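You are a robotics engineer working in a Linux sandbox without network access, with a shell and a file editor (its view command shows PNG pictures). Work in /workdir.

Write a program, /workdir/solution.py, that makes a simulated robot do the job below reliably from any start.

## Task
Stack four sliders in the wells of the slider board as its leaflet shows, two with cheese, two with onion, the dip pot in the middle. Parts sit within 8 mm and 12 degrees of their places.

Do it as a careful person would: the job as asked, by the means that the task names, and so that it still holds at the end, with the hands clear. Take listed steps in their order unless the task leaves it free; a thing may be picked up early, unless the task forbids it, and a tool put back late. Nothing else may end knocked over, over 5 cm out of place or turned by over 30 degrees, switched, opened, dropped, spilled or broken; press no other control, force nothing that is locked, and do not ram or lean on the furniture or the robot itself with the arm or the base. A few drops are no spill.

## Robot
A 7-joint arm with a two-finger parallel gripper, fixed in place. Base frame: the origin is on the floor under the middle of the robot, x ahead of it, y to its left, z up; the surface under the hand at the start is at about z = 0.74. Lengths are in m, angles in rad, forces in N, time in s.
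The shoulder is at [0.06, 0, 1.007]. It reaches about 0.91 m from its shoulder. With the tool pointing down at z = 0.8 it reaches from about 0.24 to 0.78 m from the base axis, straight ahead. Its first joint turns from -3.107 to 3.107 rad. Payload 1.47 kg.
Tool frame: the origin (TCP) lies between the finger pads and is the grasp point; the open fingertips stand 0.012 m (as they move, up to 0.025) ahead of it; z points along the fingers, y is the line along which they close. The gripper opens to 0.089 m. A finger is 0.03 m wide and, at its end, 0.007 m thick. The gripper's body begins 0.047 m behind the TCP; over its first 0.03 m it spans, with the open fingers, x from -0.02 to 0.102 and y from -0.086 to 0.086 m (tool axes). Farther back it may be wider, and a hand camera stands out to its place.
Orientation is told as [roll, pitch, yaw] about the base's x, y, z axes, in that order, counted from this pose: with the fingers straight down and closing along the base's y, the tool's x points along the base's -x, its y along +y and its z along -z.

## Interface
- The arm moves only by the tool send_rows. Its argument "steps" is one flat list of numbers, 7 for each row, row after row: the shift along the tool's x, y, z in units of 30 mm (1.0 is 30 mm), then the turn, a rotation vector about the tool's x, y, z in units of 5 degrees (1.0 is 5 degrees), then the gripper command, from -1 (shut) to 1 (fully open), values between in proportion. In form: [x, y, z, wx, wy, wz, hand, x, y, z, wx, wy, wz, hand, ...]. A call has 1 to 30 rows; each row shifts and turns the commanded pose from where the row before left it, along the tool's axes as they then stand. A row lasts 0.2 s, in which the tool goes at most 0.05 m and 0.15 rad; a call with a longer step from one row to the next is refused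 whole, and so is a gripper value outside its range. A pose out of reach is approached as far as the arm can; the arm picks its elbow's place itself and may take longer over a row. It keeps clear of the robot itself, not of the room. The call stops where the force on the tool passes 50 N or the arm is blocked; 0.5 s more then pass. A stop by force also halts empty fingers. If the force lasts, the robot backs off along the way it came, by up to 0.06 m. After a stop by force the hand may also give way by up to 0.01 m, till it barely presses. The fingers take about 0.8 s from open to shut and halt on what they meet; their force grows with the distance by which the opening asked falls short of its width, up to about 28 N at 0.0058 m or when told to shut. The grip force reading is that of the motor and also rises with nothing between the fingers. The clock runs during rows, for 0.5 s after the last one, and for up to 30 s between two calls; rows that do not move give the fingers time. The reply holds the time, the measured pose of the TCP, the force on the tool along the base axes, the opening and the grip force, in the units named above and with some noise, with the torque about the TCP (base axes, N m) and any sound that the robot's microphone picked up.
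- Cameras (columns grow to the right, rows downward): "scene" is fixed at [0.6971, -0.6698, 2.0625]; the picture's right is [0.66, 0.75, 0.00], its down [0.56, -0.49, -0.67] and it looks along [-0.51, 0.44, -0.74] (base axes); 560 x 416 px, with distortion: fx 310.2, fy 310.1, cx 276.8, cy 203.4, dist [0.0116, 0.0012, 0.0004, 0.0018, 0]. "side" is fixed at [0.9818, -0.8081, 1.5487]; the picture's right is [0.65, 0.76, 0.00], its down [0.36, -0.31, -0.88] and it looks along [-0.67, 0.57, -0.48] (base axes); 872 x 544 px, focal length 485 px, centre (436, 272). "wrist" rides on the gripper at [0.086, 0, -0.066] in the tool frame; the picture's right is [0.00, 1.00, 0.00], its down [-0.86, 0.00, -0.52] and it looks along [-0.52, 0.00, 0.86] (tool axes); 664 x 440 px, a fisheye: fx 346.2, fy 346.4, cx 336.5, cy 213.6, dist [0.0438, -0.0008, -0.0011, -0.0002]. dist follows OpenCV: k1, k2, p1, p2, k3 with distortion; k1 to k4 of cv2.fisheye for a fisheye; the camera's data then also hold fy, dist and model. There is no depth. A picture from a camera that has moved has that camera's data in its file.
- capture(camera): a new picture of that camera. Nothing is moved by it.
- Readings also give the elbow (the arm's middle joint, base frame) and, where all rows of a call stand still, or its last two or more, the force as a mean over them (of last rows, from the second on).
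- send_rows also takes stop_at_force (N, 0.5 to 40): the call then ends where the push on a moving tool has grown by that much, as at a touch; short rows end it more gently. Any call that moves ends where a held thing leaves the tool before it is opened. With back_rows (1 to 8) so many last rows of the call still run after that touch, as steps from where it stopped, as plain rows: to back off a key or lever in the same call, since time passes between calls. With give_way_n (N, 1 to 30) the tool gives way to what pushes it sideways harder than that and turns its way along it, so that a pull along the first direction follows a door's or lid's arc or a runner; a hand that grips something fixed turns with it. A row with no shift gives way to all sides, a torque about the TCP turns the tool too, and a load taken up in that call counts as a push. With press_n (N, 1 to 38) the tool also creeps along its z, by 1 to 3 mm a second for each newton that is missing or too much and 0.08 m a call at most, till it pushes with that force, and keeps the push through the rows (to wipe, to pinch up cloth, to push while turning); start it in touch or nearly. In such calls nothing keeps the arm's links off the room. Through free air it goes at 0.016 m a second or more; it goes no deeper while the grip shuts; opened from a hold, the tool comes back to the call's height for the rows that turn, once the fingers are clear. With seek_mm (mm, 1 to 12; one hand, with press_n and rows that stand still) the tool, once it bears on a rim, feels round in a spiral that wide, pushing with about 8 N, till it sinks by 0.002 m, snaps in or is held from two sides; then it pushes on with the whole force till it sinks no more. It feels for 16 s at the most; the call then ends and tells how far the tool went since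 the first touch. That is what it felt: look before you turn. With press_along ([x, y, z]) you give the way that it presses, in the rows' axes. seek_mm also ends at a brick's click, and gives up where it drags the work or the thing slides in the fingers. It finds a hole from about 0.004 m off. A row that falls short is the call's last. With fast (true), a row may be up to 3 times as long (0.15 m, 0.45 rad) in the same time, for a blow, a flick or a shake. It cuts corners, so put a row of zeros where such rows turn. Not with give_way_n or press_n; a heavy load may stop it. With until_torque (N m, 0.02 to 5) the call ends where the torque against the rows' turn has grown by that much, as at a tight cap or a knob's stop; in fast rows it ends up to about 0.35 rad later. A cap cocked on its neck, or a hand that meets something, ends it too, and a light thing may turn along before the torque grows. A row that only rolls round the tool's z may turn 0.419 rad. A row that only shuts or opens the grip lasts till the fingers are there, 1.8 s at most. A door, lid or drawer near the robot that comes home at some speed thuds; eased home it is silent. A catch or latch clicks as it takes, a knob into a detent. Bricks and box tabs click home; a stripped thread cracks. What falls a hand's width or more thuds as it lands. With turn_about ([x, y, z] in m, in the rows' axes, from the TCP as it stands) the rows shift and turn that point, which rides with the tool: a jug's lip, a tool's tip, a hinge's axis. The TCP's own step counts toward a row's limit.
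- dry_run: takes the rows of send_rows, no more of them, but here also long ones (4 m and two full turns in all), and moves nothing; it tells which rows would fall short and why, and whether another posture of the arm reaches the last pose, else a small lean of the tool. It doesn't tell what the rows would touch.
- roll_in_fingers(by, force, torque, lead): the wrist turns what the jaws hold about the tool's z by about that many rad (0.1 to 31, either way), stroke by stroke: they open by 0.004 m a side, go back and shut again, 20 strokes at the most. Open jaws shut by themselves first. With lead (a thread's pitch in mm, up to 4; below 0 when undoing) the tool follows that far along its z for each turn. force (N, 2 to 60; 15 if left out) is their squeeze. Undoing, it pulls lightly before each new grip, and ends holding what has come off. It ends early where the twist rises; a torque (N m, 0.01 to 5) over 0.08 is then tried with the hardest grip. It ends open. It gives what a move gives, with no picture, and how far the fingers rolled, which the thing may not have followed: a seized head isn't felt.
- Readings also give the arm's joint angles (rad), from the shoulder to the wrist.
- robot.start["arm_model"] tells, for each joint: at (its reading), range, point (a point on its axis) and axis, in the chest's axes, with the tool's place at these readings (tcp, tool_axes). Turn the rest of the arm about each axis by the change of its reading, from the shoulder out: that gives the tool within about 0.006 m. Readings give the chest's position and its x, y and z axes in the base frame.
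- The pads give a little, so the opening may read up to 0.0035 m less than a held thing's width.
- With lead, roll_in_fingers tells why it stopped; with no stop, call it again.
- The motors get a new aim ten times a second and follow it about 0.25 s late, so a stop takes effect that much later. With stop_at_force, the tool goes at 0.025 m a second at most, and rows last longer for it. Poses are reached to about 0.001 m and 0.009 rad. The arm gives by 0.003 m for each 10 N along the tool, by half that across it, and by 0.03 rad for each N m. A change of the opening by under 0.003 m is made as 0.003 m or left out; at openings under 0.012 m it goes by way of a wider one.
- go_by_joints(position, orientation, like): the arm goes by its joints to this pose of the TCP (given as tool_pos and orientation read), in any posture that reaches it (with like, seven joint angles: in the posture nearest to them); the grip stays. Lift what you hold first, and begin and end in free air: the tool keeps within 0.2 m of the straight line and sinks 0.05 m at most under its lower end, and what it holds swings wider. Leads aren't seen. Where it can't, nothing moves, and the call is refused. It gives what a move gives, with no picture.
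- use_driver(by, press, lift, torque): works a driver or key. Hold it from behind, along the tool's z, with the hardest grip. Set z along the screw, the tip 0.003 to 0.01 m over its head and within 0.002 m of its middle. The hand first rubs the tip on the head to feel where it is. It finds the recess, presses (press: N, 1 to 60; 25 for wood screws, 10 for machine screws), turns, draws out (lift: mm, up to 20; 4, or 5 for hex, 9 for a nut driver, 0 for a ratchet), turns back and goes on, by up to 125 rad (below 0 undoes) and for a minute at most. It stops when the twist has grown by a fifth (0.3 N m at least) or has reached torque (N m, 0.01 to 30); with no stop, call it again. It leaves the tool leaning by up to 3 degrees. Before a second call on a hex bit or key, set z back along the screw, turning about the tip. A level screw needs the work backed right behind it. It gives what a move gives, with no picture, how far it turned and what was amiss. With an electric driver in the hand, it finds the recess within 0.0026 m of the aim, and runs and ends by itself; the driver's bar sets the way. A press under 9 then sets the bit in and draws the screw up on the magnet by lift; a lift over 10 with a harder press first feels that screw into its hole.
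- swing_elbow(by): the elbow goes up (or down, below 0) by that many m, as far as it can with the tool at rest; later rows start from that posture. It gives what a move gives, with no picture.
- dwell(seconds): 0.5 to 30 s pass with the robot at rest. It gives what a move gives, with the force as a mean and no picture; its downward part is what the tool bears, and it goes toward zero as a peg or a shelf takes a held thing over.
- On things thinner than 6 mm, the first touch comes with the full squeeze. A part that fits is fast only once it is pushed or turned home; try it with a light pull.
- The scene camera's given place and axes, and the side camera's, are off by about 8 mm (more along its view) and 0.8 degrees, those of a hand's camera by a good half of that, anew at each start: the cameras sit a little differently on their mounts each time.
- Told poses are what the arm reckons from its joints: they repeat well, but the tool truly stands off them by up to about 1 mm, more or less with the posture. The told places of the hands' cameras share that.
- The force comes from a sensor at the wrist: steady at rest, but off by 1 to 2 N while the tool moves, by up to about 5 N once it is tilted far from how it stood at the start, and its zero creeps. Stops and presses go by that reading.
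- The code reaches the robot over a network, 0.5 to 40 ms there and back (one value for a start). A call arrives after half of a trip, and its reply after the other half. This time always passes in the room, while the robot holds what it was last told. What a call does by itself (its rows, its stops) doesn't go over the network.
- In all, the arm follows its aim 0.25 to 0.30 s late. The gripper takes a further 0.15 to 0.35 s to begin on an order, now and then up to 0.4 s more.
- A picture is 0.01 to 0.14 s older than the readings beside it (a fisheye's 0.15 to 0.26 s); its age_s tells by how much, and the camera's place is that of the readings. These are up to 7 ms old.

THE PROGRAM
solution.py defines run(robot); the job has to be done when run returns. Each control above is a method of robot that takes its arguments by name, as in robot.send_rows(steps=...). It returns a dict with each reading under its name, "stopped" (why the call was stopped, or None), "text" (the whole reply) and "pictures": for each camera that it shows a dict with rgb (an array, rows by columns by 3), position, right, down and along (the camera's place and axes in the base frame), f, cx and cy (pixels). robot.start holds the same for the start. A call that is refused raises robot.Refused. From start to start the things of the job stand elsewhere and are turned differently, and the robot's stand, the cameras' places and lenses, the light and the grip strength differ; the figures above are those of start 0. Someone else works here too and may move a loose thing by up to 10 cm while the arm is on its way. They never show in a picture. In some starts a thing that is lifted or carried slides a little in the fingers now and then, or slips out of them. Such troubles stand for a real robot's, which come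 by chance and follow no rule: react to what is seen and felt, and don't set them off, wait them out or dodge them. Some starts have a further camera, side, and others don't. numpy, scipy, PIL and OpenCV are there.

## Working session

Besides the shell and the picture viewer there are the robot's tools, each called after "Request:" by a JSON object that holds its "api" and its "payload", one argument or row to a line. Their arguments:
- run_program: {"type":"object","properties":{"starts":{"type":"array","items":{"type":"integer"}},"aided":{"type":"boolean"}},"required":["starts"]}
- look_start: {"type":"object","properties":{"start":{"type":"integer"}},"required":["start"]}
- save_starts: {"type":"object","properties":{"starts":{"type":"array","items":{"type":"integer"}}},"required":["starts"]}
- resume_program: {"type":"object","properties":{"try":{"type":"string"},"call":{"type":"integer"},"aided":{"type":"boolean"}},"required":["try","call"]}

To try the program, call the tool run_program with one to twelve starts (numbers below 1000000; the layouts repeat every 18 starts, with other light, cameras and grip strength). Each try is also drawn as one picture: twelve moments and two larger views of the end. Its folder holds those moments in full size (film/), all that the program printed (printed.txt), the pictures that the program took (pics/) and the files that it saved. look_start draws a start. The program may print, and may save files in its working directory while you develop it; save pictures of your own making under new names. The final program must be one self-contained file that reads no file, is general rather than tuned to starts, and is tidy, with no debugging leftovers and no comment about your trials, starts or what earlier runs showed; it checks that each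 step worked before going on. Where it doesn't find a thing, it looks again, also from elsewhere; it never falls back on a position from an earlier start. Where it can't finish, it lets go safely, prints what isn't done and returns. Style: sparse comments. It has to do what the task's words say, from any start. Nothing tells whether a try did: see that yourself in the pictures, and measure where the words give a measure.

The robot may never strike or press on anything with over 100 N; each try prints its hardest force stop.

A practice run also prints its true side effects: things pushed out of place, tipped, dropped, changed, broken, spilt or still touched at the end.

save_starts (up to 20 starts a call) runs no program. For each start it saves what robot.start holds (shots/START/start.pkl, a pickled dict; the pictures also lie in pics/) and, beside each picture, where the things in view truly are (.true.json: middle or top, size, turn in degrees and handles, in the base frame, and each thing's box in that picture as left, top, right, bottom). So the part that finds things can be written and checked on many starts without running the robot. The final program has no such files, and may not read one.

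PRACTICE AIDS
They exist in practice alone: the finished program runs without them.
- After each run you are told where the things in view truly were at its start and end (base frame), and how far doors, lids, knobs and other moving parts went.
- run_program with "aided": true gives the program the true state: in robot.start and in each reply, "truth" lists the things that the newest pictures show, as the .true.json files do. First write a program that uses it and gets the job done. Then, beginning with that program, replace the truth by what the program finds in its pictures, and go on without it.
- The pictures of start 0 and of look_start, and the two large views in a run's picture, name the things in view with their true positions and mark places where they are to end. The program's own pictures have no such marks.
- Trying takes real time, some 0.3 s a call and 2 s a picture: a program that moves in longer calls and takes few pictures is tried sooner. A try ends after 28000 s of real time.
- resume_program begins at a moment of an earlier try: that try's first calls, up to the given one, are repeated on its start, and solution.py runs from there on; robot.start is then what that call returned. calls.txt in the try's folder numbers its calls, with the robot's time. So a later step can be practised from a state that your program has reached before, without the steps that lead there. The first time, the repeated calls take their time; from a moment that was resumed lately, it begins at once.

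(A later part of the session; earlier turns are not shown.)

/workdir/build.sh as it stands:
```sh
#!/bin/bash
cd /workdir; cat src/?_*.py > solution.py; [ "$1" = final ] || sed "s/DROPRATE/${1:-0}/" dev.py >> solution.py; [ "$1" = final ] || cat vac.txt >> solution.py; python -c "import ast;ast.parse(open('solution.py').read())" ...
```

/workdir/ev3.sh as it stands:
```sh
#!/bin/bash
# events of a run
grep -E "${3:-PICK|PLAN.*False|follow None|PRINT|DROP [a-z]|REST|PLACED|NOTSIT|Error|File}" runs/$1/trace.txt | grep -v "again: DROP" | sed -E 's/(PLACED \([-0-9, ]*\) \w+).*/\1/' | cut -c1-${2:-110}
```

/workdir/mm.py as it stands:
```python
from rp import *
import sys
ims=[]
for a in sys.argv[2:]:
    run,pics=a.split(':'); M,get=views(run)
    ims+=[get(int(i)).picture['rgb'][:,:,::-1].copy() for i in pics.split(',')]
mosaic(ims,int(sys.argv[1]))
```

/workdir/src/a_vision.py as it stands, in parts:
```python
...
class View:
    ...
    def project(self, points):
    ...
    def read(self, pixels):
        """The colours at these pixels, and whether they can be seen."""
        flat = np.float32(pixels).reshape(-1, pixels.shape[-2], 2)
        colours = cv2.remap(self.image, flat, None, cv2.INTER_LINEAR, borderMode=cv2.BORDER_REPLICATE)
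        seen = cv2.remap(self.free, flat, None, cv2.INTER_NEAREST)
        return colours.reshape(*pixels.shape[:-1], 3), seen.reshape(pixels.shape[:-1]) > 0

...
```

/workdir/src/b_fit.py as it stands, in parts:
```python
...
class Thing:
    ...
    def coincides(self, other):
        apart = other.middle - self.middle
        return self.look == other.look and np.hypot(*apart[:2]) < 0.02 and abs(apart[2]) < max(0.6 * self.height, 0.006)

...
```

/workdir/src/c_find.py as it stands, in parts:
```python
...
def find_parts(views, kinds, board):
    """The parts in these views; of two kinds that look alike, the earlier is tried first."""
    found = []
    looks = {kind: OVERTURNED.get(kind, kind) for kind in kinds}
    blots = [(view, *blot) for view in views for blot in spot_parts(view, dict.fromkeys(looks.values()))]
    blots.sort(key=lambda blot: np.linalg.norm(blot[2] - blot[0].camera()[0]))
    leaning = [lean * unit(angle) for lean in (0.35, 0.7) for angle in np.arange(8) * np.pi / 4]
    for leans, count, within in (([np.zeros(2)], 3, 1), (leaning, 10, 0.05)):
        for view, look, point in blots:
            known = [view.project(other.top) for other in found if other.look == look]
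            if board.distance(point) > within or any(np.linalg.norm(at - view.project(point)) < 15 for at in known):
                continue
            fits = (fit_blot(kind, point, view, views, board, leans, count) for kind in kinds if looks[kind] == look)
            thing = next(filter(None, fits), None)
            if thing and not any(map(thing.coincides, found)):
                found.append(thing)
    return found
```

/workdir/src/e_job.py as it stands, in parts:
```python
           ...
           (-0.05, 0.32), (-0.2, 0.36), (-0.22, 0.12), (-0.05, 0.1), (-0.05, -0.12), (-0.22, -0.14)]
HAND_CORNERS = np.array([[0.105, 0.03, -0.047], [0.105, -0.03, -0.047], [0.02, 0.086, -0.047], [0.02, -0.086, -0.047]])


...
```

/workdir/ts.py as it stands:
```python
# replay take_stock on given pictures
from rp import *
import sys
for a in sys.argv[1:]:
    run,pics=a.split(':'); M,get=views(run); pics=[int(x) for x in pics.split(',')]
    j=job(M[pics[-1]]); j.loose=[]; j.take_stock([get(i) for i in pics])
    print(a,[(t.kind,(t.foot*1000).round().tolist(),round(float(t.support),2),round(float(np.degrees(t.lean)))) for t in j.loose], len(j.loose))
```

```bash
cd /workdir && ./ev3.sh 054_start50 200 | tail -70
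```

```text
 421.9 PICK patty [336.0, 357.3, 744.6] lean 0.0 sup 0.97 ERR [2.0, 1.3, 4.6] tilt 0
 438.9 DROP patty [0.403 0.424 0.76 ] d 3 h 0.798
 455.5 PICK patty [401.6, 420.6, 752.7] lean 19.3 sup 0.65 ERR [1.9, 2.0, -0.7] tilt 36
 487.9 PLACED (-1, -1) patty
 490.4 PICK onion [628.1, 379.1, 751.9] lean 0.0 sup 0.86 ERR [57.1, 59.1, 3.4] tilt 0
 508.8 DROP onion [0.519 0.498 0.768] d -5 h 0.798
 524.9 PICK onion [554.3, 473.2, 750.7] lean 0.0 sup 0.79 ERR [-16.7, 153.2, 2.2] tilt 0
 559.1 PLACED (1, 1) onion
 561.4 PICK onion [570.4, 320.0, 751.5] lean 0.0 sup 0.84 ERR [-0.6, -0.0, 3.0] tilt 0
 588.0 PLACED (1, -1) onion
 590.6 PICK cheese [511.3, 263.2, 752.8] lean 0.0 sup 0.87 ERR [-1.7, 3.2, 4.3] tilt 0 dyaw -0.1
 619.4 PLACED (-1, 1) cheese
 622.7 PICK cheese [512.0, 256.9, 745.0] lean 0.0 sup 0.91 ERR [57.0, 55.9, -3.5] tilt 0 dyaw 5.7
 627.6 follow None cheese [512.0, 256.9, 745.0] lean 0.0 sup 0.91 ERR [57.0, 55.9, -3.5] tilt 0 dyaw 5.7
 627.6 PRINT Trying again: the cheese is no longer where it was seen.
 642.3 PICK cheese [455.5, 200.5, 749.4] lean 0.0 sup 0.93 ERR [0.5, -0.5, 0.9] tilt 0 dyaw -0.2
 670.3 PLACED (-1, -1) cheese
 672.8 PICK top [238.2, 694.1, 741.3] lean 0.0 sup 0.99 ERR [-2.8, 1.1, -2.2] tilt 0
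 702.5 PLACED (-1, -1) top
 704.9 PICK top [300.8, 750.3, 741.6] lean 0.0 sup 0.98 ERR [121.8, 113.3, -1.9] tilt 0
 722.8 DROP top [0.405 0.636 0.767] d 2 h 0.805
 738.0 PICK top [177.5, 638.2, 741.7] lean 0.0 sup 0.98 ERR [-1.5, 1.2, -1.8] tilt 0
 769.7 PLACED (1, -1) top
 772.4 PICK top [115.1, 582.0, 741.4] lean 0.0 sup 0.96 ERR [-2.9, 1.0, -2.1] tilt 0
 781.5 follow None top [118.4, 580.9, 743.8] lean 0.0 sup 0.97 ERR [-55.6, 34.9, 0.3] tilt 0
 781.5 PRINT Trying again: the bun top is no longer where it was seen.
 793.6 PICK top [174.3, 545.6, 742.5] lean 0.0 sup 0.98 ERR [0.3, -0.4, -1.0] tilt 0
 822.0 PLACED (1, 1) top
 824.3 PICK overturned top [373.4, 653.1, 754.5] lean 42.5 sup 0.92 ERR [-46.7, 45.2, -37.3] tilt 0
 824.3 PLAN twist 60 tilt 39 rel -4 roll -1 seats False gap 28.5
 835.6 PRINT Trying again: the fingers met something beside the overturned bun top.
 854.0 PICK overturned top [373.4, 653.2, 754.7] lean 42.2 sup 0.93 ERR [-44.6, 44.5, -37.1] tilt 0
 854.0 PLAN twist 60 tilt 38 rel -4 roll -2 seats False gap 28.5
 866.0 PRINT Trying again: the fingers met something beside the overturned bun top.
 880.2 NOTSIT (1, 1) 3
 885.6 NOTSIT (1, 1) 3
 885.6 NOTSIT (1, 1) 3
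 891.6 PICK top [421.6, 603.7, 789.4] lean 0.0 sup 0.95 ERR [0.6, -0.3, 0.9] tilt 0
 916.9 PLACED (1, 1) top
 919.3 PICK overturned top [373.6, 652.5, 748.5] lean 33.4 sup 0.66 ERR [-47.2, 47.0, -42.1] tilt 0
 923.7 PLAN twist 67 tilt 37 rel -4 roll 2 seats False gap 13.6
 932.8 PRINT Trying again: the fingers met something beside the overturned bun top.
 947.0 PICK overturned top [373.5, 653.1, 754.8] lean 42.2 sup 0.93 ERR [-45.2, 45.5, -36.9] tilt 0
 947.0 PLAN twist 67 tilt 38 rel -4 roll 2 seats False gap 23.5
 958.3 PRINT Trying again: the fingers met something beside the overturned bun top.
 972.4 PICK overturned top [373.2, 653.0, 754.2] lean 42.0 sup 0.93 ERR [-44.5, 43.5, -37.5] tilt 0
 972.4 PLAN twist 53 tilt 37 rel -4 roll -8 seats False gap 6.3
 984.1 PRINT Trying again: the fingers met something beside the overturned bun top.
 996.3 PICK overturned top [373.4, 653.1, 754.5] lean 42.2 sup 0.93 ERR [-41.3, 46.6, -37.2] tilt 0
1006.1 follow None overturned top [373.3, 653.1, 753.9] lean 40.4 sup 0.72 ERR [-43.7, 45.7, -37.6] tilt 0
1006.1 PRINT Trying again: the overturned bun top is no longer where it was seen.
1018.3 PICK overturned top [373.3, 653.5, 755.0] lean 42.3 sup 0.92 ERR [-43.5, 45.9, -36.7] tilt 0
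1028.2 follow None overturned top [373.4, 653.5, 754.1] lean 40.7 sup 0.71 ERR [-43.7, 46.0, -37.4] tilt 0
1028.2 PRINT Trying again: the overturned bun top is no longer where it was seen.
1040.9 PICK overturned top [373.2, 653.2, 754.7] lean 42.2 sup 0.92 ERR [-43.5, 45.7, -37.1] tilt 0
1051.6 follow None overturned top [373.5, 653.4, 753.9] lean 40.5 sup 0.73 ERR [-43.5, 45.9, -37.6] tilt 0
1051.6 PRINT Trying again: the overturned bun top is no longer where it was seen.
1064.5 PICK overturned top [373.0, 653.1, 754.2] lean 42.1 sup 0.93 ERR [-43.7, 45.6, -37.5] tilt 0
1064.5 PLAN twist 82 tilt 36 rel -4 roll 12 seats False gap 8.3
1077.1 PRINT Trying again: the fingers met something beside the overturned bun top.
1090.0 PICK overturned top [373.2, 652.9, 754.0] lean 41.9 sup 0.93 ERR [-43.6, 43.5, -37.7] tilt 0
1090.0 PLAN twist 53 tilt 37 rel -4 roll -8 seats False gap 6.2
1102.0 PRINT Trying again: the fingers met something beside the overturned bun top.
1115.4 NOTSIT (1, 1) 3
1121.8 NOTSIT (1, 1) 3
1121.8 NOTSIT (1, 1) 3
1127.8 PICK top [419.3, 602.2, 789.7] lean 0.0 sup 0.96 ERR [0.3, -0.8, 1.2] tilt 0
1154.8 PLACED (1, 1) top
1157.2 PRINT Stopping: the overturned bun top could not be placed.
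1157.2 PRINT Not done: 1 x bun top
```

```bash
cd /workdir && awk '$1>=820 && $1<=856' runs/054_start50/trace.txt | grep -v STOCK | cut -c1-200 | head -50; python mm.py 2 054_start50:100,101,119,120
```

```text
 820.6    . 602 [0.4254, 0.6007, 0.8133] [0.0, 0.037, -2.314] F [-0.2, -0.2, -0.5] w 0.0699 0.1 q 0.9 1.0 0.2 1.0 -0.2 1.1 0.3 
 822.0    . 603 [0.425, 0.6002, 0.8792] [0.0, 0.037, -2.314] F [-0.4, -0.2, -0.4] w 0.0703 0.0 q 0.9 0.9 0.2 0.9 -0.2 1.3 0.3 
 822.0 PLACED (1, 1) top [425.7, 599.7, 789.4] lean 0.0 sup 0.00 ERR [0.7, -1.3, 0.9] tilt 0
 823.3    . 604 [0.417, 0.5076, 0.9097] [-0.003, 0.422, -2.183] F [-0.6, -0.5, -0.6] w 0.0888 0.1 q 0.7 0.3 0.3 2.0 -0.2 0.4 0.1 
 824.3    . 605 [0.4173, 0.5079, 0.9095] [-0.003, 0.419, -2.185] F [-0.4, -0.4, -0.5] w 0.0888 0.0 q 0.7 0.3 0.3 2.0 -0.2 0.4 0.1 
 824.3 PIC 115
 824.3 follow board [429.0, 526.0, 740.4] lean 0.0 sup 0.99 ERR [1.0, -0.0, 0.9] tilt 0 dyaw 0.4
 824.3 follow pot [429.1, 526.3, 752.5] lean 0.1 sup 0.99 ERR [0.1, 0.3, 0.5] tilt 0
 824.3 follow top [425.6, 601.1, 789.2] lean 0.3 sup 0.97 ERR [0.6, 0.2, 0.7] tilt 0
 824.3 follow top [503.4, 529.9, 789.3] lean 0.2 sup 0.98 ERR [1.4, -0.1, 0.8] tilt 0
 824.3 follow cheese [355.8, 523.0, 782.9] lean 0.9 sup 0.90 ERR [0.8, 0.0, 1.4] tilt 0 dyaw -0.3
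 824.3 follow top [432.5, 452.0, 787.4] lean 0.4 sup 0.91 ERR [0.5, 0.0, 0.9] tilt 0
 824.3 PICK overturned top [373.4, 653.1, 754.5] lean 42.5 sup 0.92 ERR [-46.7, 45.2, -37.3] tilt 0
 824.3 PLAN twist 60 tilt 39 rel -4 roll -1 seats False gap 28.5
 827.5    . 607 [0.3958, 0.6218, 0.8806] [-0.019, 0.667, -0.974] F [-1.1, -0.6, -1.5] w 0.0699 0.0 q 0.4 1.0 0.9 1.3 -0.0 0.9 -1.3 
 828.5    . 608 [0.3959, 0.6216, 0.8804] [-0.019, 0.667, -0.976] F [-1.0, -0.5, -1.2] w 0.0699 0.1 q 0.4 1.0 0.9 1.3 -0.0 0.9 -1.3 
 828.5 PIC 116
 828.5 follow overturned top [373.9, 653.0, 754.1] lean 42.5 sup 0.94 ERR [-46.1, 45.2, -37.6] tilt 0
 828.5 settle_pose overturned top [373.9, 652.9, 753.6] lean 42.2 sup 0.93 ERR [-46.1, 45.1, -38.2] tilt 0
 832.7    . 610 [0.3957, 0.6228, 0.7949] [-0.019, 0.667, -0.976] F [-0.7, -0.6, -1.2] w 0.0699 0.0 q 0.4 1.1 0.8 1.3 -0.1 0.7 -1.3 
 833.7    . 611 [0.3956, 0.6227, 0.7949] [-0.019, 0.667, -0.976] F [-0.8, -0.7, -1.3] w 0.0699 0.1 q 0.4 1.1 0.8 1.3 -0.1 0.7 -1.3 
 833.7 PIC 117
 833.7 follow overturned top [374.1, 653.0, 754.3] lean 42.2 sup 0.89 ERR [-45.9, 46.2, -37.4] tilt 0
 833.7 settle_pose overturned top [374.1, 652.9, 754.1] lean 42.1 sup 0.91 ERR [-46.0, 46.1, -37.6] tilt 0
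 835.6    . 613 [0.3918, 0.6285, 0.788] [-0.017, 0.665, -0.976] F [-0.9, -0.4, 0.6] w 0.0699 0.0 q 0.4 1.1 0.8 1.3 -0.1 0.7 -1.3 stopped in row 7: the force on the tool changed by as much as was aske
 835.6 PRINT Trying again: the fingers met something beside the overturned bun top.
 837.0    . 614 [0.3918, 0.6284, 0.8788] [-0.021, 0.666, -0.978] F [-0.7, -0.4, -1.7] w 0.0699 0.0 q 0.4 1.0 0.8 1.3 -0.0 0.9 -1.3 
 837.0 UNWIND [0.398, 0.988, 0.843, 1.297, -0.042, 0.857, -1.265]
 840.2    . 615 [0.2479, 0.3537, 1.0081] [-0.001, -0.002, -2.056] F [-0.1, -0.8, -0.3] w 0.0888 0.1 q 0.2 -0.4 0.7 2.2 0.3 1.2 -0.2 
 841.9    . 616 [0.2471, 0.3536, 1.0066] [0.0, 0.0, -2.056] F [-0.4, -0.4, -0.7] w 0.0888 0.0 q 1.0 -0.3 0.0 2.2 0.0 1.2 -0.0 
 844.0    . 617 [0.4294, 0.5959, 0.9427] [0.004, 0.415, -2.122] F [-0.6, -0.2, 0.4] w 0.0888 0.1 q 1.0 0.5 0.0 1.5 -0.0 0.7 0.0 
 845.1    . 618 [0.4289, 0.5953, 0.9418] [0.004, 0.417, -2.122] F [-0.7, -0.5, -0.5] w 0.0888 0.1 q 1.0 0.5 0.0 1.5 -0.0 0.7 0.0 
 845.1 PIC 118
 847.0    . 620 [0.3261, 0.6488, 0.9419] [-0.002, 0.426, -1.963] F [-0.7, -0.6, -0.7] w 0.0888 0.0 q 1.1 0.5 0.1 1.6 -0.0 0.6 0.0 
 848.0    . 621 [0.3261, 0.6488, 0.9419] [-0.002, 0.426, -1.963] F [-0.8, -0.4, -0.6] w 0.0888 0.0 q 1.1 0.5 0.1 1.6 -0.0 0.6 0.0 
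 848.0 PIC 119
 853.0    . 623 [0.4162, 0.5086, 0.9105] [0.003, 0.421, -2.176] F [-0.7, -0.7, -0.2] w 0.0888 0.0 q 1.0 0.3 -0.0 2.0 0.0 0.4 -0.0 
 854.0    . 624 [0.4162, 0.5086, 0.9105] [0.003, 0.421, -2.176] F [-0.6, -0.6, -0.2] w 0.0888 0.1 q 1.0 0.3 -0.0 2.0 0.0 0.4 -0.0 
 854.0 PIC 120
 854.0 follow board [428.9, 526.1, 740.4] lean 0.0 sup 0.99 ERR [0.9, 0.1, 0.9] tilt 0 dyaw 0.5
 854.0 follow pot [429.0, 526.3, 752.5] lean 0.1 sup 0.99 ERR [-0.0, 0.3, 0.5] tilt 0
 854.0 follow top [423.7, 602.3, 789.2] lean 0.3 sup 0.96 ERR [0.6, 0.4, 0.7] tilt 0
 854.0 follow top [503.2, 530.0, 789.3] lean 0.2 sup 0.97 ERR [1.2, -0.1, 0.8] tilt 0
 854.0 follow cheese [355.7, 523.0, 782.9] lean 1.0 sup 0.91 ERR [0.7, -0.0, 1.4] tilt 0 dyaw -0.3
 854.0 follow top [432.5, 452.1, 787.4] lean 0.4 sup 0.91 ERR [0.4, 0.1, 0.9] tilt 0
 854.0 PICK overturned top [373.4, 653.2, 754.7] lean 42.2 sup 0.93 ERR [-44.6, 44.5, -37.1] tilt 0
 854.0 PLAN twist 60 tilt 38 rel -4 roll -2 seats False gap 28.5
```

View /workdir/v/a.png

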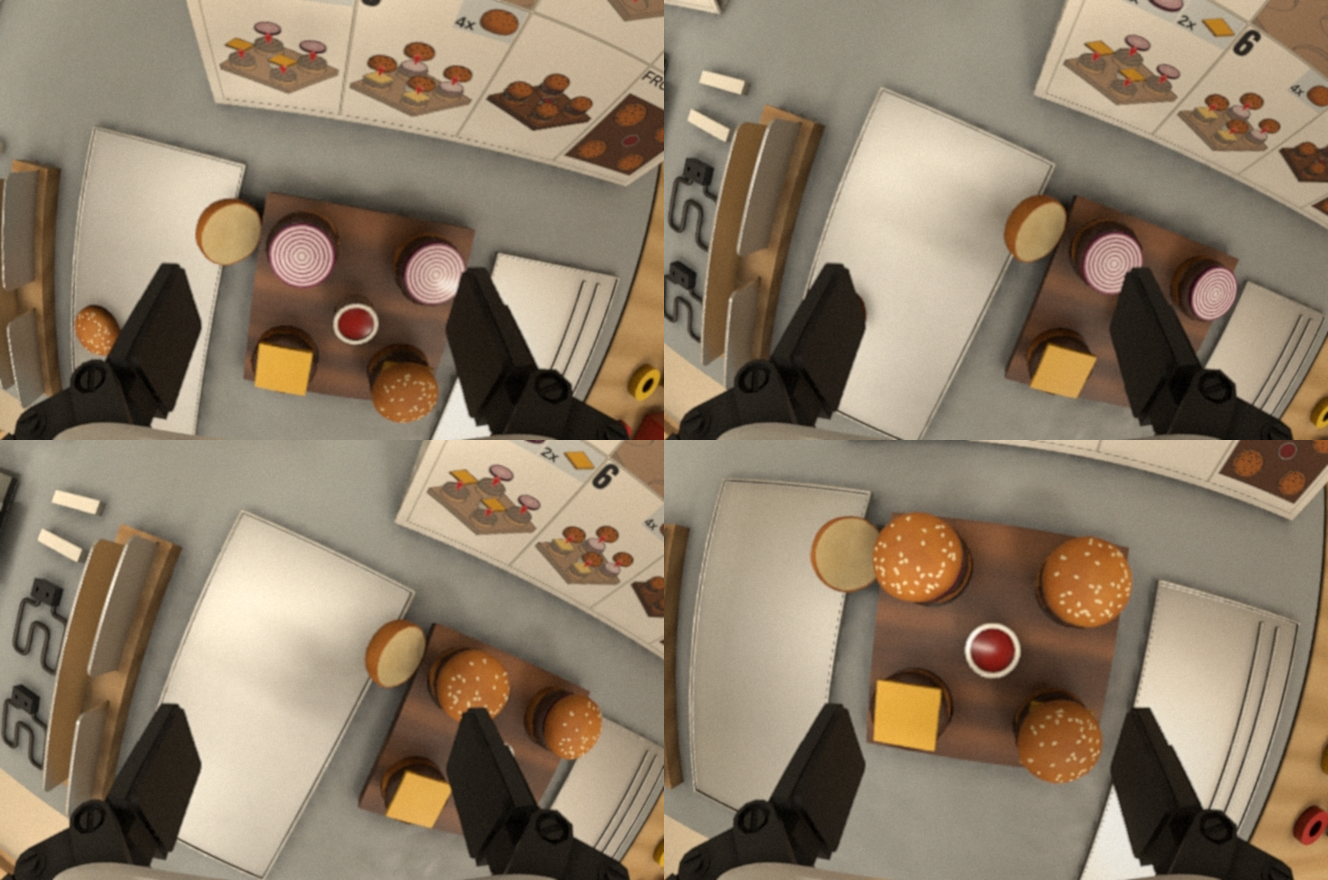

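```bash
cd /workdir && python - <<'E'
import re
p='src/c_find.py'; s=open(p).read()
s=s.replace("""            known = [view.project(other.top) for other in found if other.look == look]
""","""            known = [view.project(other.top) for other in found if other.look == look and other.support > 0.8]
""")
s=s.replace("""            if thing and not any(map(thing.coincides, found)):
                found.append(thing)
""","""            if thing and all(thing.support > other.support + 0.03 for other in filter(thing.coincides, found)):
                found = [other for other in found if not thing.coincides(other)] + [thing]
""")
open(p,'w').write(s)
p='src/e_job.py'; s=open(p).read()
s=s.replace("""HAND_CORNERS = np.array([[0.105, 0.03, -0.047], [0.105, -0.03, -0.047], [0.02, 0.086, -0.047], [0.02, -0.086, -0.047]])
""","""HAND_CORNERS = np.array([[x, side * y, -0.047] for side in (-1, 1)
                         for x, y in ((0.105, 0.03), (0.02, 0.086), (-0.02, 0.04), (-0.02, 0.013))])
""")
open(p,'w').write(s)
E
./build.sh; cat rp.py | head -40; time python ts.py 054_start45:141,142 054_start45:145,146 054_start50:100,101
```

```text
1341 solution.py
from data import *
G=lib('a','b','c','d','e'); globals().update(G)
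def views(run):
    M=pickle.load(open(f'runs/{run}/views.pkl','rb')); fs=[f for f in sorted(glob.glob(f'runs/{run}/pics/*wrist.png'),key=lambda f:int(f.split('/')[-1].split('_')[0]))][1:]
    assert len(fs)==len(M),(len(fs),len(M))
    def get(i):
        m=M[i]; pic=dict(m['pic'],rgb=cv2.imread(fs[i])[:,:,::-1].copy()); eye=Eye(pic,m['p'],m['R']); eye.place,eye.axes,eye.error=M[-1]['eye']
        v=View(pic,eye,m['p'],m['R'],m['w'],m['cast']); v.m=m; return v
    return M,get
def mk(kind,pose): t=Thing(kind,[0,0,0]); t.pose[:]=pose; return t
def draw(v,things=(),txt='',k=1):
    im=v.picture['rgb'][:,:,::-1].copy(); im[v.free==0]=im[v.free==0]//2+np.uint8([60,0,0]); im=cv2.resize(im,None,fx=k,fy=k,interpolation=cv2.INTER_CUBIC)
    for t in things:
        P,px,n,w,seen=find_edges(t,v,2.5); q=v.project(t.world(P))
        for a,b,ww,s in zip(q,px,w,seen):
            if s: cv2.circle(im,tuple(np.round((a+.5)*k-.5).astype(int)),1,(0,255,0) if ww*np.exp(-(np.linalg.norm(a-b)/2)**2)>.5 else (0,0,255),-1)
    cv2.putText(im,txt,(4,16),0,0.55,(0,255,0),1); return im
def job(m):
    j=Job.__new__(Job); j.board=mk('board',m['board']); j.levels=m['levels']; j.loose=[mk(*x) for x in m['loose']]; return j
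054_start45:141,142 [('top', [325.0, 500.0, 758.0], 0.91, 38)] 1
054_start45:145,146 [('top', [325.0, 500.0, 758.0], 0.92, 38)] 1
054_start50:100,101 [('overturned top', [373.0, 653.0, 754.0], 0.92, 43)] 1
real	0m5.433s
user	0m5.438s
sys	0m0.133s
```

```bash
cd /workdir && cat es.py; time python es.py 1 '029*' '022*' '023*' '019*' '030*' 2>&1 | tail -20
```

```text
# evaluate take_stock on survey pictures under extra gain
from rp import *
import sys,time,os
from multiprocessing import Pool
K = {'dip pot': 'pot', 'bun base': 'base', 'grilled patty': 'patty', 'cheese square': 'cheese', 'onion slice': 'onion', 'bun top': 'top'}
N=dict(pot=1,base=4,patty=4,onion=2,cheese=2,top=4)
def one(a):
    run,gain=a; cv2.setNumThreads(1)
    M,get=views(run); 
    idx=[i for i in range(len(M)) if not M[i]['loose']][-6:] if False else range(5,11)
    vs=[]
    for i in idx:
        v=get(i); m=M[i]; pic=dict(v.picture,rgb=np.clip(v.picture['rgb']*gain,0,255).astype(np.uint8))
        vs.append(View(pic,v.eye,m['p'],m['R'],m['w'],m['cast']))
    j=job(M[11]); j.levels=dict.fromkeys(RECIPE,0); j.loose=[]; t0=time.process_time(); j.take_stock(vs)
    T=[(K[x['name']],np.array(x['centre'])) for x in M[10]['truth'] if x['name'] in K]
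    c=Counter(t.kind for t in j.loose); odd=[]
    for t in j.loose:
        d=[np.hypot(*(p-t.foot)[:2]) for k,p in T if k==t.kind]; o=[np.hypot(*(p-t.foot)[:2]) for k,p in T if k!=t.kind]
        if not d or (min(d)>0.008 and (t.kind not in('onion','top') or min(d)>0.15 or min(o)<0.02)): odd.append((t.kind,(t.foot*1000).round().tolist(),round(t.support,2)))
    diff={k:c[k]-n for k,n in N.items() if c[k]!=n}
    return run,gain,diff,odd,time.process_time()-t0
if __name__=='__main__':
    gains=[float(g) for g in sys.argv[1].split(',')]
    runs=[r.split('/')[-1] for g in sys.argv[2:] for r in sorted(glob.glob('runs/'+g)) if '022_start33' not in r and '023_start42' not in r]
    tot=Counter();tt=0
    with Pool(2) as p:
        for run,gain,diff,odd,t in p.imap(one,[(r,g) for g in gains for r in runs]):
            if diff or odd: print(run,gain,diff,odd,flush=True)
            tot[gain,'miss']+=-sum(min(x,0) for x in diff.values()); tot[gain,'odd']+=len(odd); tt=max(tt,t)
    print(len(runs),dict(tot),tt)
029_start134 1.0 {} [('top', [126.0, 799.0, 744.0], np.float64(0.97))]
019_start26 1.0 {} [('top', [126.0, 798.0, 742.0], np.float64(0.96))]
40 {(1.0, 'miss'): 0, (1.0, 'odd'): 2} 15.956336130000011
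real	4m9.135s
user	8m2.056s
sys	0m0.648s
```

```bash
cd /workdir && cat vac.py; grep -n "capture" runs/054_start50/calls.txt | sed -n '112,122p'; grep -n "capture" runs/054_start45/calls.txt | sed -n '140,148p'; ./ev3.sh 054_start45 140 | tail -32 | head -16
```

```text
import pickle,sys
M=pickle.load(open(f'runs/{sys.argv[1]}/views.pkl','rb'))
L=[m for m in M if m['loose']][0]['loose']
open('vac.txt','w').write('_VAC = %r\n'%[p[:3].round(4).tolist() for k,p in L])
580:580 788.3 s capture
583:583 793.6 s capture
586:586 796.9 s capture
589:589 801.9 s capture
598:598 814.7 s capture
606:606 824.3 s capture
609:609 828.5 s capture
612:612 833.7 s capture
619:619 845.1 s capture
622:622 848.0 s capture
625:625 854.0 s capture
728:728 1003.6 s capture
731:731 1007.1 s capture
734:734 1012.3 s capture
750:750 1033.4 s capture
753:753 1035.6 s capture
756:756 1038.8 s capture
759:759 1042.6 s capture
762:762 1046.4 s capture
765:765 1048.6 s capture
1000.9 PLACED (1, 1) top
1003.6 PICK top [119.5, 508.2, 743.1] lean 0.0 sup 0.97 ERR [-0.5, -0.8, -0.4] tilt 0
1024.1 DROP top [0.32  0.499 0.778] d 3 h 0.803
1038.8 PICK top [323.8, 500.0, 750.3] lean 0.0 sup 0.68 ERR [4.8, -4.0, -5.2] tilt 37
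1042.5 follow None top [323.8, 500.0, 750.3] lean 0.0 sup 0.68 ERR [4.8, -4.0, -5.2] tilt 37
1042.5 PRINT Trying again: the bun top is no longer where it was seen.
1052.6 PICK top [323.7, 500.2, 750.4] lean 0.0 sup 0.70 ERR [4.7, -3.8, -5.1] tilt 37
1057.1 follow None top [323.7, 500.2, 750.4] lean 0.0 sup 0.70 ERR [4.7, -3.8, -5.1] tilt 37
1057.1 PRINT Trying again: the bun top is no longer where it was seen.
1067.2 PICK top [323.5, 500.3, 750.8] lean 0.0 sup 0.71 ERR [4.5, -3.7, -4.7] tilt 37
1071.8 follow None top [323.5, 500.3, 750.8] lean 0.0 sup 0.71 ERR [4.5, -3.7, -4.7] tilt 37
1071.8 PRINT Trying again: the bun top is no longer where it was seen.
1081.0 PICK top [323.5, 500.1, 750.3] lean 0.0 sup 0.71 ERR [4.5, -3.9, -5.2] tilt 37
1084.8 follow None top [323.5, 500.1, 750.3] lean 0.0 sup 0.71 ERR [4.5, -3.9, -5.2] tilt 37
1084.8 PRINT Trying again: the bun top is no longer where it was seen.
1094.0 PICK top [323.6, 499.9, 750.2] lean 0.0 sup 0.70 ERR [4.6, -4.1, -5.3] tilt 37
```

```bash
cd /workdir && python vac.py 054_start50 && ./build.sh
```

```text
1341 solution.py
```

Request:
{"api": "resume_program", "payload": {
  "try": "054_start50",
  "call": 606,
  "aided": true
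}}

```text
start 50: the program ran to its end; ended at 974 s after 96 calls; force stops 0; side effects: none; picture: runs/055_start50/film.png
truly, at the start (base frame, m): slider board middle [0.428, 0.526, 0.748], turned -43.0 degrees; dip pot middle [0.222, 0.35, 0.755], turned -161.0 degrees; bun base middle [0.174, 0.519, 0.752], turned 132.0 degrees; grilled patty middle [0.256, 0.424, 0.747], turned -112.0 degrees; cheese square middle [0.455, 0.201, 0.751], turned -44.0 degrees; bun top middle [0.118, 0.581, 0.756], turned 132.0 degrees; bun base middle [0.236, 0.575, 0.752], turned -158.0 degrees; grilled patty middle [0.334, 0.356, 0.747], turned -100.0 degrees; cheese square middle [0.513, 0.26, 0.751], turned -38.0 degrees; bun top middle [0.179, 0.637, 0.756], turned -178.0 degrees; bun base middle [0.297, 0.63, 0.752], turned -88.0 degrees; grilled patty middle [0.511, 0.378, 0.751], turned -154.0 degrees; onion slice middle [0.571, 0.32, 0.752], turned -32.0 degrees; bun top middle [0.241, 0.693, 0.756], turned -128.0 degrees; bun base middle [0.359, 0.686, 0.752], turned -18.0 degrees; grilled patty middle [0.568, 0.438, 0.751], turned -119.0 degrees
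truly, at the end (base frame, m): slider board middle [0.428, 0.526, 0.748], turned -43.0 degrees; dip pot middle [0.429, 0.526, 0.767], turned -174.0 degrees; bun base middle [0.354, 0.524, 0.76], turned 165.0 degrees; grilled patty middle [0.355, 0.524, 0.775], turned -129.0 degrees; cheese square middle [0.432, 0.453, 0.784], turned -43.0 degrees; bun top middle [0.425, 0.601, 0.801], turned 102.0 degrees; bun base middle [0.426, 0.6, 0.76], turned 176.0 degrees; grilled patty middle [0.431, 0.452, 0.775], turned -97.0 degrees; cheese square middle [0.355, 0.523, 0.784], turned -42.0 degrees; bun top middle [0.502, 0.53, 0.801], turned 150.0 degrees; bun base middle [0.433, 0.454, 0.76], turned -110.0 degrees; grilled patty middle [0.502, 0.529, 0.775], turned -119.0 degrees; onion slice middle [0.503, 0.531, 0.785], turned -17.0 degrees; bun top middle [0.432, 0.452, 0.799], turned -157.0 degrees; bun base middle [0.502, 0.531, 0.76], turned -90.0 degrees; grilled patty middle [0.426, 0.601, 0.775], turned -120.0 degrees
Trying again: the overturned bun top leans too far and has to be set down first.
Trying again: the arm was held up (stopped in row 27: the held thing left the tool; the co
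Stopping: DEV END.
Not done: 1 x bun top
```

```bash
cd /workdir && ./ev3.sh 055_start50 150 'PICK|PLAN|follow None|PRINT|DROP [a-z]|REST|PLACED|NOTSIT|Error|File|GRIPPED|LETGO|TURNAT|STOCK|PIC ' | tail -60
```

```text
 826.8 PIC 0
 828.8 PIC 1
 833.3 PIC 2
 837.7 PIC 3
 842.3 PIC 4
 846.4 PIC 5
 849.2 PIC 6
 852.8 PIC 7
 856.4 PIC 8
 859.2 PIC 9
 862.3 PIC 10
 862.3 STOCK overturned top [373.3, 653.1, 755.1] lean 42.4 sup 0.93 ERR [-46.6, 45.3, -36.7] tilt 0
 862.3 PICK overturned top [373.3, 653.1, 755.1] lean 42.4 sup 0.93 ERR [-46.6, 45.3, -36.7] tilt 0
 862.3 PLAN twist 60 tilt 16 rel -26 roll -2 seats False gap 6.0
 871.0 PIC 11
 876.8 PIC 12
 882.9 PRINT Trying again: the overturned bun top leans too far and has to be set down first.
 882.9 REST [0.298 0.63  0.744] lean 26
 899.4 LETGO overturned top [296.0, 631.1, 747.7] lean 25.8 sup 0.91 ERR [-130.8, 25.0, -42.0] tilt 0
 905.4 PIC 13
 908.4 PIC 14
 908.4 STOCK overturned top [295.3, 630.7, 743.9] lean 0.0 sup 0.86 ERR [-129.7, 29.7, -44.6] tilt 0
 912.7 PIC 15
 912.7 PICK overturned top [295.3, 630.7, 743.9] lean 0.0 sup 0.86 ERR [-129.7, 29.7, -44.6] tilt 0
 912.7 PLAN twist 0 tilt 0 rel 0 roll 0 seats True gap 19.3
 916.2 PIC 16
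 922.0 PIC 17
 928.0 GRIPPED 0.0548 2.2
 928.0 TURNAT
 928.0 REST [0.18  0.637 0.745] lean 0
 933.2 LETGO overturned top [179.5, 637.9, 745.0] lean 0.2 sup 0.79 ERR [-245.6, 36.9, -43.5] tilt 0
 961.1 PRINT Trying again: the arm was held up (stopped in row 27: the held thing left the tool; the commanded pose is now the measured one).
 966.4 PIC 18
 968.6 PIC 19
 968.6 STOCK overturned top [205.4, 683.3, 744.8] lean 0.0 sup 0.90 ERR [-219.6, 82.3, -43.7] tilt 0
 974.4 PIC 20
 974.4 PRINT Stopping: DEV END.
 974.4 PRINT Not done: 1 x bun top
```

View /workdir/runs/055_start50/film.png

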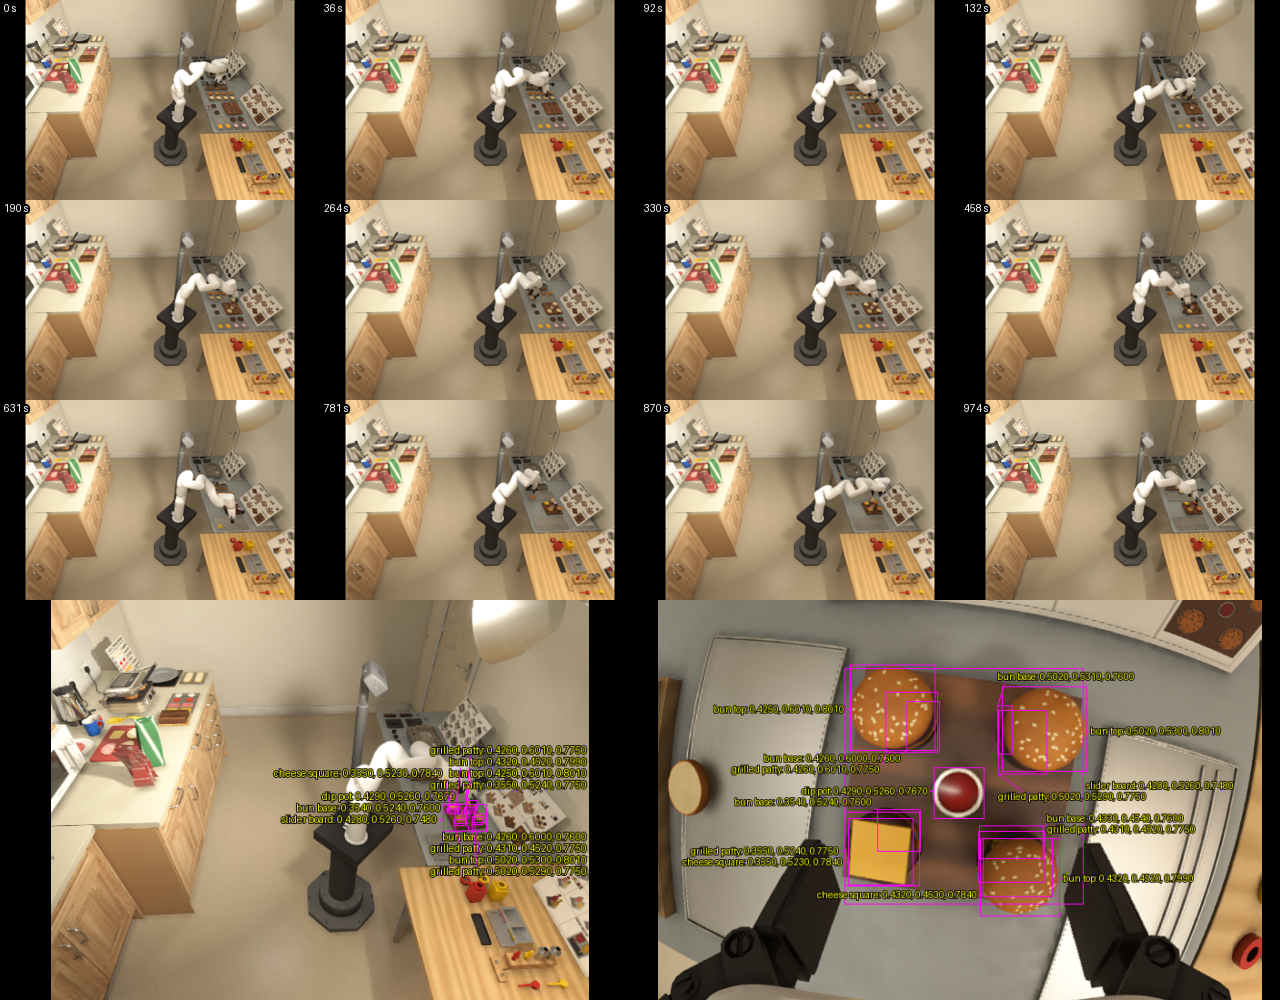

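```bash
cd /workdir && awk '$1>=933 && $1<=963' runs/055_start50/trace.txt | cut -c1-190; grep -n capture runs/055_start50/calls.txt | tail -3
```

```text
 933.2    . 73 [0.1793, 0.6383, 0.7748] [0.0, 0.004, -1.754] F [-0.2, -0.5, -0.4] w 0.0544 2.1 q 1.3 0.8 0.1 1.4 -0.1 0.9 0.0 stopped in row 11: the force on the tool changed by as much as w
 933.2 LETGO overturned top [179.5, 637.9, 745.0] lean 0.2 sup 0.79 ERR [-245.6, 36.9, -43.5] tilt 0
 934.4    . 74 [0.1793, 0.6383, 0.7748] [0.0, 0.004, -1.754] F [-0.2, -0.5, -0.2] w 0.0699 0.2 q 1.3 0.8 0.1 1.4 -0.1 0.9 0.0 
 935.4    . 75 [0.1793, 0.6383, 0.7748] [0.0, 0.004, -1.754] F [0.0, -0.5, -0.2] w 0.0699 0.0 q 1.3 0.8 0.1 1.4 -0.1 0.9 0.0 
 936.9    . 76 [0.1797, 0.6378, 0.8793] [-0.002, 0.004, -1.754] F [-0.4, -0.3, -0.8] w 0.0699 0.0 q 1.3 0.7 0.1 1.3 -0.1 1.1 0.0 
 943.2    . 77 [0.1805, 0.6287, 0.8811] [-0.004, -0.801, 1.685] F [-1.0, -0.6, -0.9] w 0.0699 0.0 q 1.3 0.4 0.2 2.0 1.6 0.1 1.3 
 947.1    . 78 [0.1803, 0.6291, 0.8046] [-0.004, -0.801, 1.685] F [-0.8, -1.0, -0.7] w 0.0699 0.0 q 1.3 0.6 0.1 1.9 2.0 0.2 0.9 
 949.4    . 79 [0.1806, 0.6286, 0.7785] [0.003, -0.798, 1.681] F [-1.0, -0.8, -0.9] w 0.0699 0.0 q 1.3 0.6 0.1 1.8 2.1 0.2 0.8 
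 951.6    . 80 [0.1806, 0.6286, 0.7787] [0.003, -0.798, 1.681] F [-0.8, -0.9, -1.0] w 0.0548 3.4 q 1.3 0.6 0.1 1.8 2.1 0.2 0.8 
 952.6    . 81 [0.1806, 0.6286, 0.7787] [0.003, -0.798, 1.681] F [-0.8, -0.8, -0.7] w 0.0551 3.1 q 1.3 0.6 0.1 1.8 2.1 0.2 0.8 
 953.6    . 82 [0.1806, 0.6286, 0.7787] [0.003, -0.798, 1.681] F [-0.9, -0.8, -0.7] w 0.0551 2.8 q 1.3 0.6 0.1 1.8 2.1 0.2 0.8 
 955.1    . 83 [0.1803, 0.6279, 0.8791] [0.004, -0.796, 1.681] F [-0.9, -0.9, -1.2] w 0.0548 3.6 q 1.3 0.4 0.2 2.0 1.6 0.1 1.4 
 955.1 UNWIND [1.271, 0.419, 0.183, 1.957, 1.555, 0.124, 1.361]
 961.1    . 84 [0.1796, 0.6374, 0.8809] [-0.002, -0.021, -1.836] F [-0.1, -0.7, -0.6] w 0.0533 0.0 q 1.3 0.7 0.1 1.3 -0.1 1.2 0.1 stopped in row 27: the held thing left the tool; the command
 961.1 PRINT Trying again: the arm was held up (stopped in row 27: the held thing left the tool; the commanded pose is now the measured one).
 962.1    . 85 [0.1796, 0.6375, 0.8809] [-0.002, -0.023, -1.838] F [-0.1, -0.3, -0.3] w 0.0533 0.0 q 1.3 0.7 0.1 1.3 -0.1 1.2 0.1 
696:696 966.4 s capture
699:699 968.6 s capture
702:702 974.5 s capture
```

Request:
{"api": "resume_program", "payload": {
  "try": "055_start50",
  "call": 702,
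  "aided": true
}}

```text
start 50: the program ran to its end; ended at 1050 s after 59 calls; force stops 0; side effects: none; picture: runs/056_start50/film.png
truly, at the start (base frame, m): slider board middle [0.428, 0.526, 0.748], turned -43.0 degrees; dip pot middle [0.222, 0.35, 0.755], turned -161.0 degrees; bun base middle [0.174, 0.519, 0.752], turned 132.0 degrees; grilled patty middle [0.256, 0.424, 0.747], turned -112.0 degrees; cheese square middle [0.455, 0.201, 0.751], turned -44.0 degrees; bun top middle [0.118, 0.581, 0.756], turned 132.0 degrees; bun base middle [0.236, 0.575, 0.752], turned -158.0 degrees; grilled patty middle [0.334, 0.356, 0.747], turned -100.0 degrees; cheese square middle [0.513, 0.26, 0.751], turned -38.0 degrees; bun top middle [0.179, 0.637, 0.756], turned -178.0 degrees; bun base middle [0.297, 0.63, 0.752], turned -88.0 degrees; grilled patty middle [0.511, 0.378, 0.751], turned -154.0 degrees; onion slice middle [0.571, 0.32, 0.752], turned -32.0 degrees; bun top middle [0.241, 0.693, 0.756], turned -128.0 degrees; bun base middle [0.359, 0.686, 0.752], turned -18.0 degrees; grilled patty middle [0.568, 0.438, 0.751], turned -119.0 degrees
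truly, at the end (base frame, m): slider board middle [0.428, 0.526, 0.748], turned -43.0 degrees; dip pot middle [0.429, 0.526, 0.767], turned -174.0 degrees; bun base middle [0.354, 0.524, 0.76], turned 165.0 degrees; grilled patty middle [0.355, 0.524, 0.775], turned -129.0 degrees; cheese square middle [0.432, 0.453, 0.784], turned -43.0 degrees; bun top middle [0.425, 0.601, 0.801], turned 102.0 degrees; bun base middle [0.426, 0.6, 0.76], turned 176.0 degrees; grilled patty middle [0.431, 0.452, 0.775], turned -97.0 degrees; cheese square middle [0.355, 0.523, 0.784], turned -42.0 degrees; bun top middle [0.502, 0.53, 0.801], turned 150.0 degrees; bun base middle [0.433, 0.454, 0.76], turned -110.0 degrees; grilled patty middle [0.502, 0.529, 0.775], turned -119.0 degrees; bun top middle [0.432, 0.452, 0.799], turned -157.0 degrees; bun base middle [0.502, 0.531, 0.76], turned -90.0 degrees; grilled patty middle [0.426, 0.601, 0.775], turned -120.0 degrees; bun top middle [0.355, 0.524, 0.799], turned -168.0 degrees
Done: four sliders and the dip pot are on the board.
```

```bash
cd /workdir && ./ev3.sh 056_start50 150 'PICK|PLAN|follow None|PRINT|DROP [a-z]|REST|PLACED|NOTSIT|Error|File|GRIPPED|LETGO|TURNAT|STOCK|RESUME' | tail -20; python mm.py 2 055_start50:18,19 056_start50:11,14; python vac.py 054_start45 && ./build.sh
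```

```text
 973.3 RESUME {(0, 0): 1, (1, 1): 4, (1, -1): 4, (-1, 1): 3, (-1, -1): 4}
1012.9 STOCK top [305.5, 704.9, 743.0] lean 0.0 sup 0.93 ERR [0.5, -0.1, -0.5] tilt 0
1012.9 PICK top [305.5, 704.9, 743.0] lean 0.0 sup 0.93 ERR [0.5, -0.1, -0.5] tilt 0
1012.9 PLAN twist 0 tilt 12 rel 12 roll 0 seats True gap 54.4
1031.6 GRIPPED 0.0548 3.3
1043.8 LETGO top [355.3, 523.0, 785.1] lean 0.0 sup 0.84 ERR [-76.7, 71.0, -1.4] tilt 0
1047.1 PLACED (-1, 1) top
1050.3 PRINT Done: four sliders and the dip pot are on the board.
1341 solution.py
```

View /workdir/v/a.png

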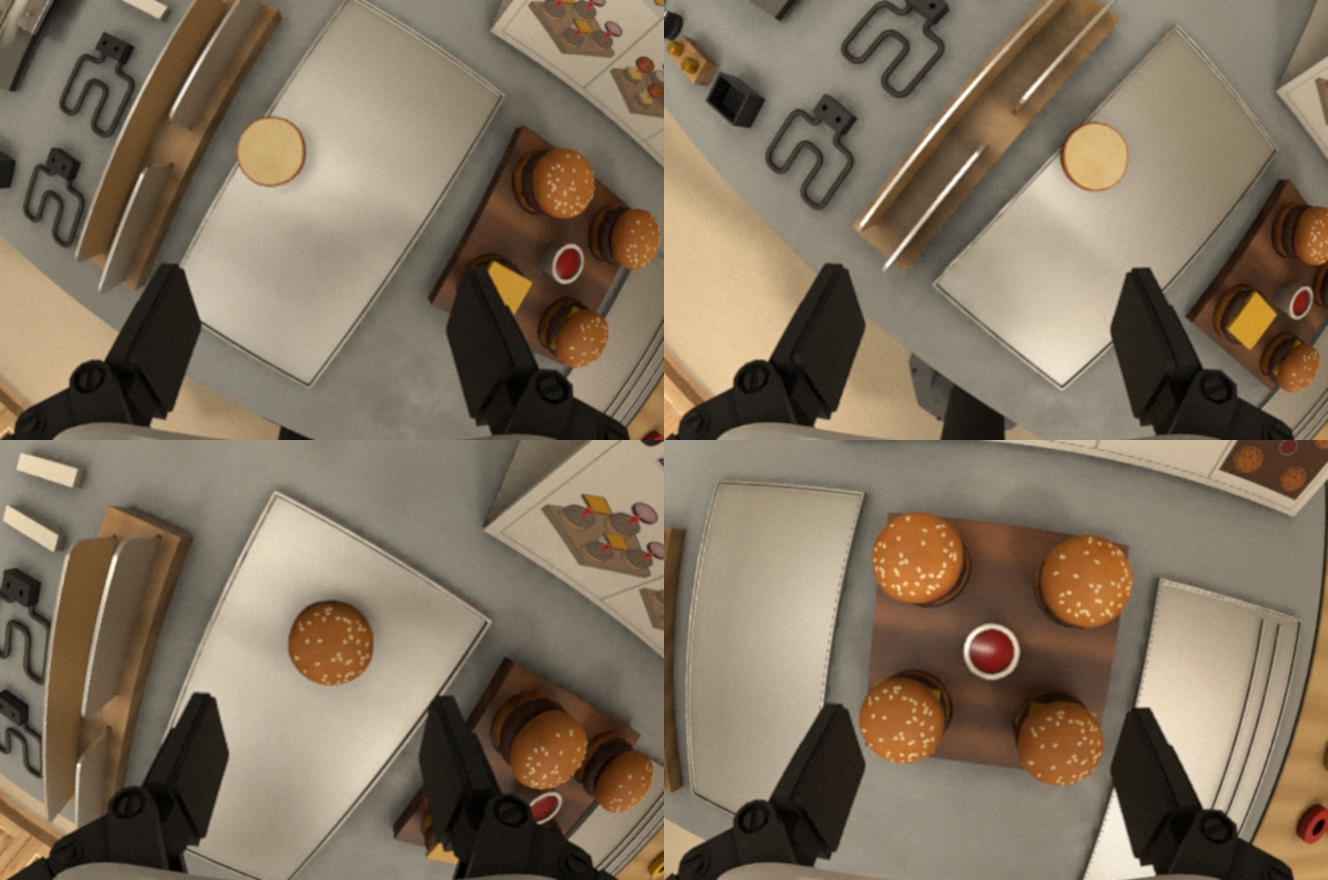

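Request:
{"api": "resume_program", "payload": {
  "try": "054_start45",
  "call": 756,
  "aided": true
}}

```text
start 45: the program ran to its end; ended at 1118 s after 52 calls; force stops 0; side effects: none; picture: runs/057_start45/film.png
truly, at the start (base frame, m): slider board middle [0.451, 0.493, 0.748], turned 132.0 degrees; dip pot middle [0.274, 0.406, 0.755], turned -12.0 degrees; bun base middle [0.18, 0.45, 0.752], turned 136.0 degrees; grilled patty middle [0.48, 0.257, 0.751], turned 80.0 degrees; cheese square middle [0.497, 0.167, 0.751], turned -46.0 degrees; bun top middle [0.12, 0.509, 0.756], turned 136.0 degrees; bun base middle [0.238, 0.51, 0.752], turned -154.0 degrees; grilled patty middle [0.321, 0.331, 0.747], turned -175.0 degrees; cheese square middle [0.557, 0.225, 0.751], turned -40.0 degrees; bun top middle [0.178, 0.568, 0.756], turned -174.0 degrees; bun base middle [0.296, 0.569, 0.752], turned -84.0 degrees; grilled patty middle [0.559, 0.343, 0.751], turned -156.0 degrees; onion slice middle [0.617, 0.283, 0.752], turned -34.0 degrees; bun top middle [0.236, 0.628, 0.756], turned -124.0 degrees; bun base middle [0.354, 0.628, 0.752], turned -14.0 degrees; grilled patty middle [0.618, 0.401, 0.751], turned -121.0 degrees
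truly, at the end (base frame, m): slider board middle [0.451, 0.492, 0.748], turned 132.0 degrees; dip pot middle [0.451, 0.492, 0.767], turned 169.0 degrees; bun base middle [0.377, 0.497, 0.76], turned 120.0 degrees; grilled patty middle [0.446, 0.418, 0.775], turned -2.0 degrees; cheese square middle [0.447, 0.419, 0.784], turned -49.0 degrees; bun top middle [0.319, 0.504, 0.768], turned 133.0 degrees; bun base middle [0.446, 0.419, 0.76], turned 176.0 degrees; grilled patty middle [0.378, 0.497, 0.775], turned 174.0 degrees; cheese square middle [0.377, 0.496, 0.784], turned 41.0 degrees; bun top middle [0.455, 0.566, 0.801], turned 154.0 degrees; bun base middle [0.524, 0.488, 0.76], turned -118.0 degrees; grilled patty middle [0.524, 0.488, 0.775], turned -152.0 degrees; onion slice middle [0.525, 0.488, 0.785], turned -20.0 degrees; bun top middle [0.447, 0.418, 0.799], turned -157.0 degrees; bun base middle [0.455, 0.566, 0.76], turned -98.0 degrees; grilled patty middle [0.455, 0.565, 0.775], turned -63.0 degrees
Leaving out a view: the arm was held up (None).
Stopping: the board was not found.
Not done: 2 x bun top
```

```bash
cd /workdir && cut -c1-170 runs/057_start45/trace.txt | grep -v "   \. " | head -40; python mm.py 3 057_start45:0,1,2,3,4,5
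```

```text
1038.8 RESUME {(0, 0): 1, (1, 1): 4, (1, -1): 3, (-1, 1): 3, (-1, -1): 4}
1042.0 PIC 0
1045.1 PIC 1
1047.1 PIC 2
1051.8 PIC 3
1056.5 PIC 4
1061.2 PIC 5
1066.0 PIC 6
1068.5 PIC 7
1073.1 PIC 8
1077.7 PIC 9
1082.3 PIC 10
1086.0 PIC 11
1093.0 PIC 12
1103.6 PIC 13
1103.6 UNWIND [0.321, -0.154, -0.838, 2.108, -0.169, 0.808, 0.126]
1118.4 PRINT Leaving out a view: the arm was held up (None).
1118.4 PRINT Stopping: the board was not found.
1118.4 PRINT Not done: 2 x bun top
1118.4 CPU 1.648018473
```

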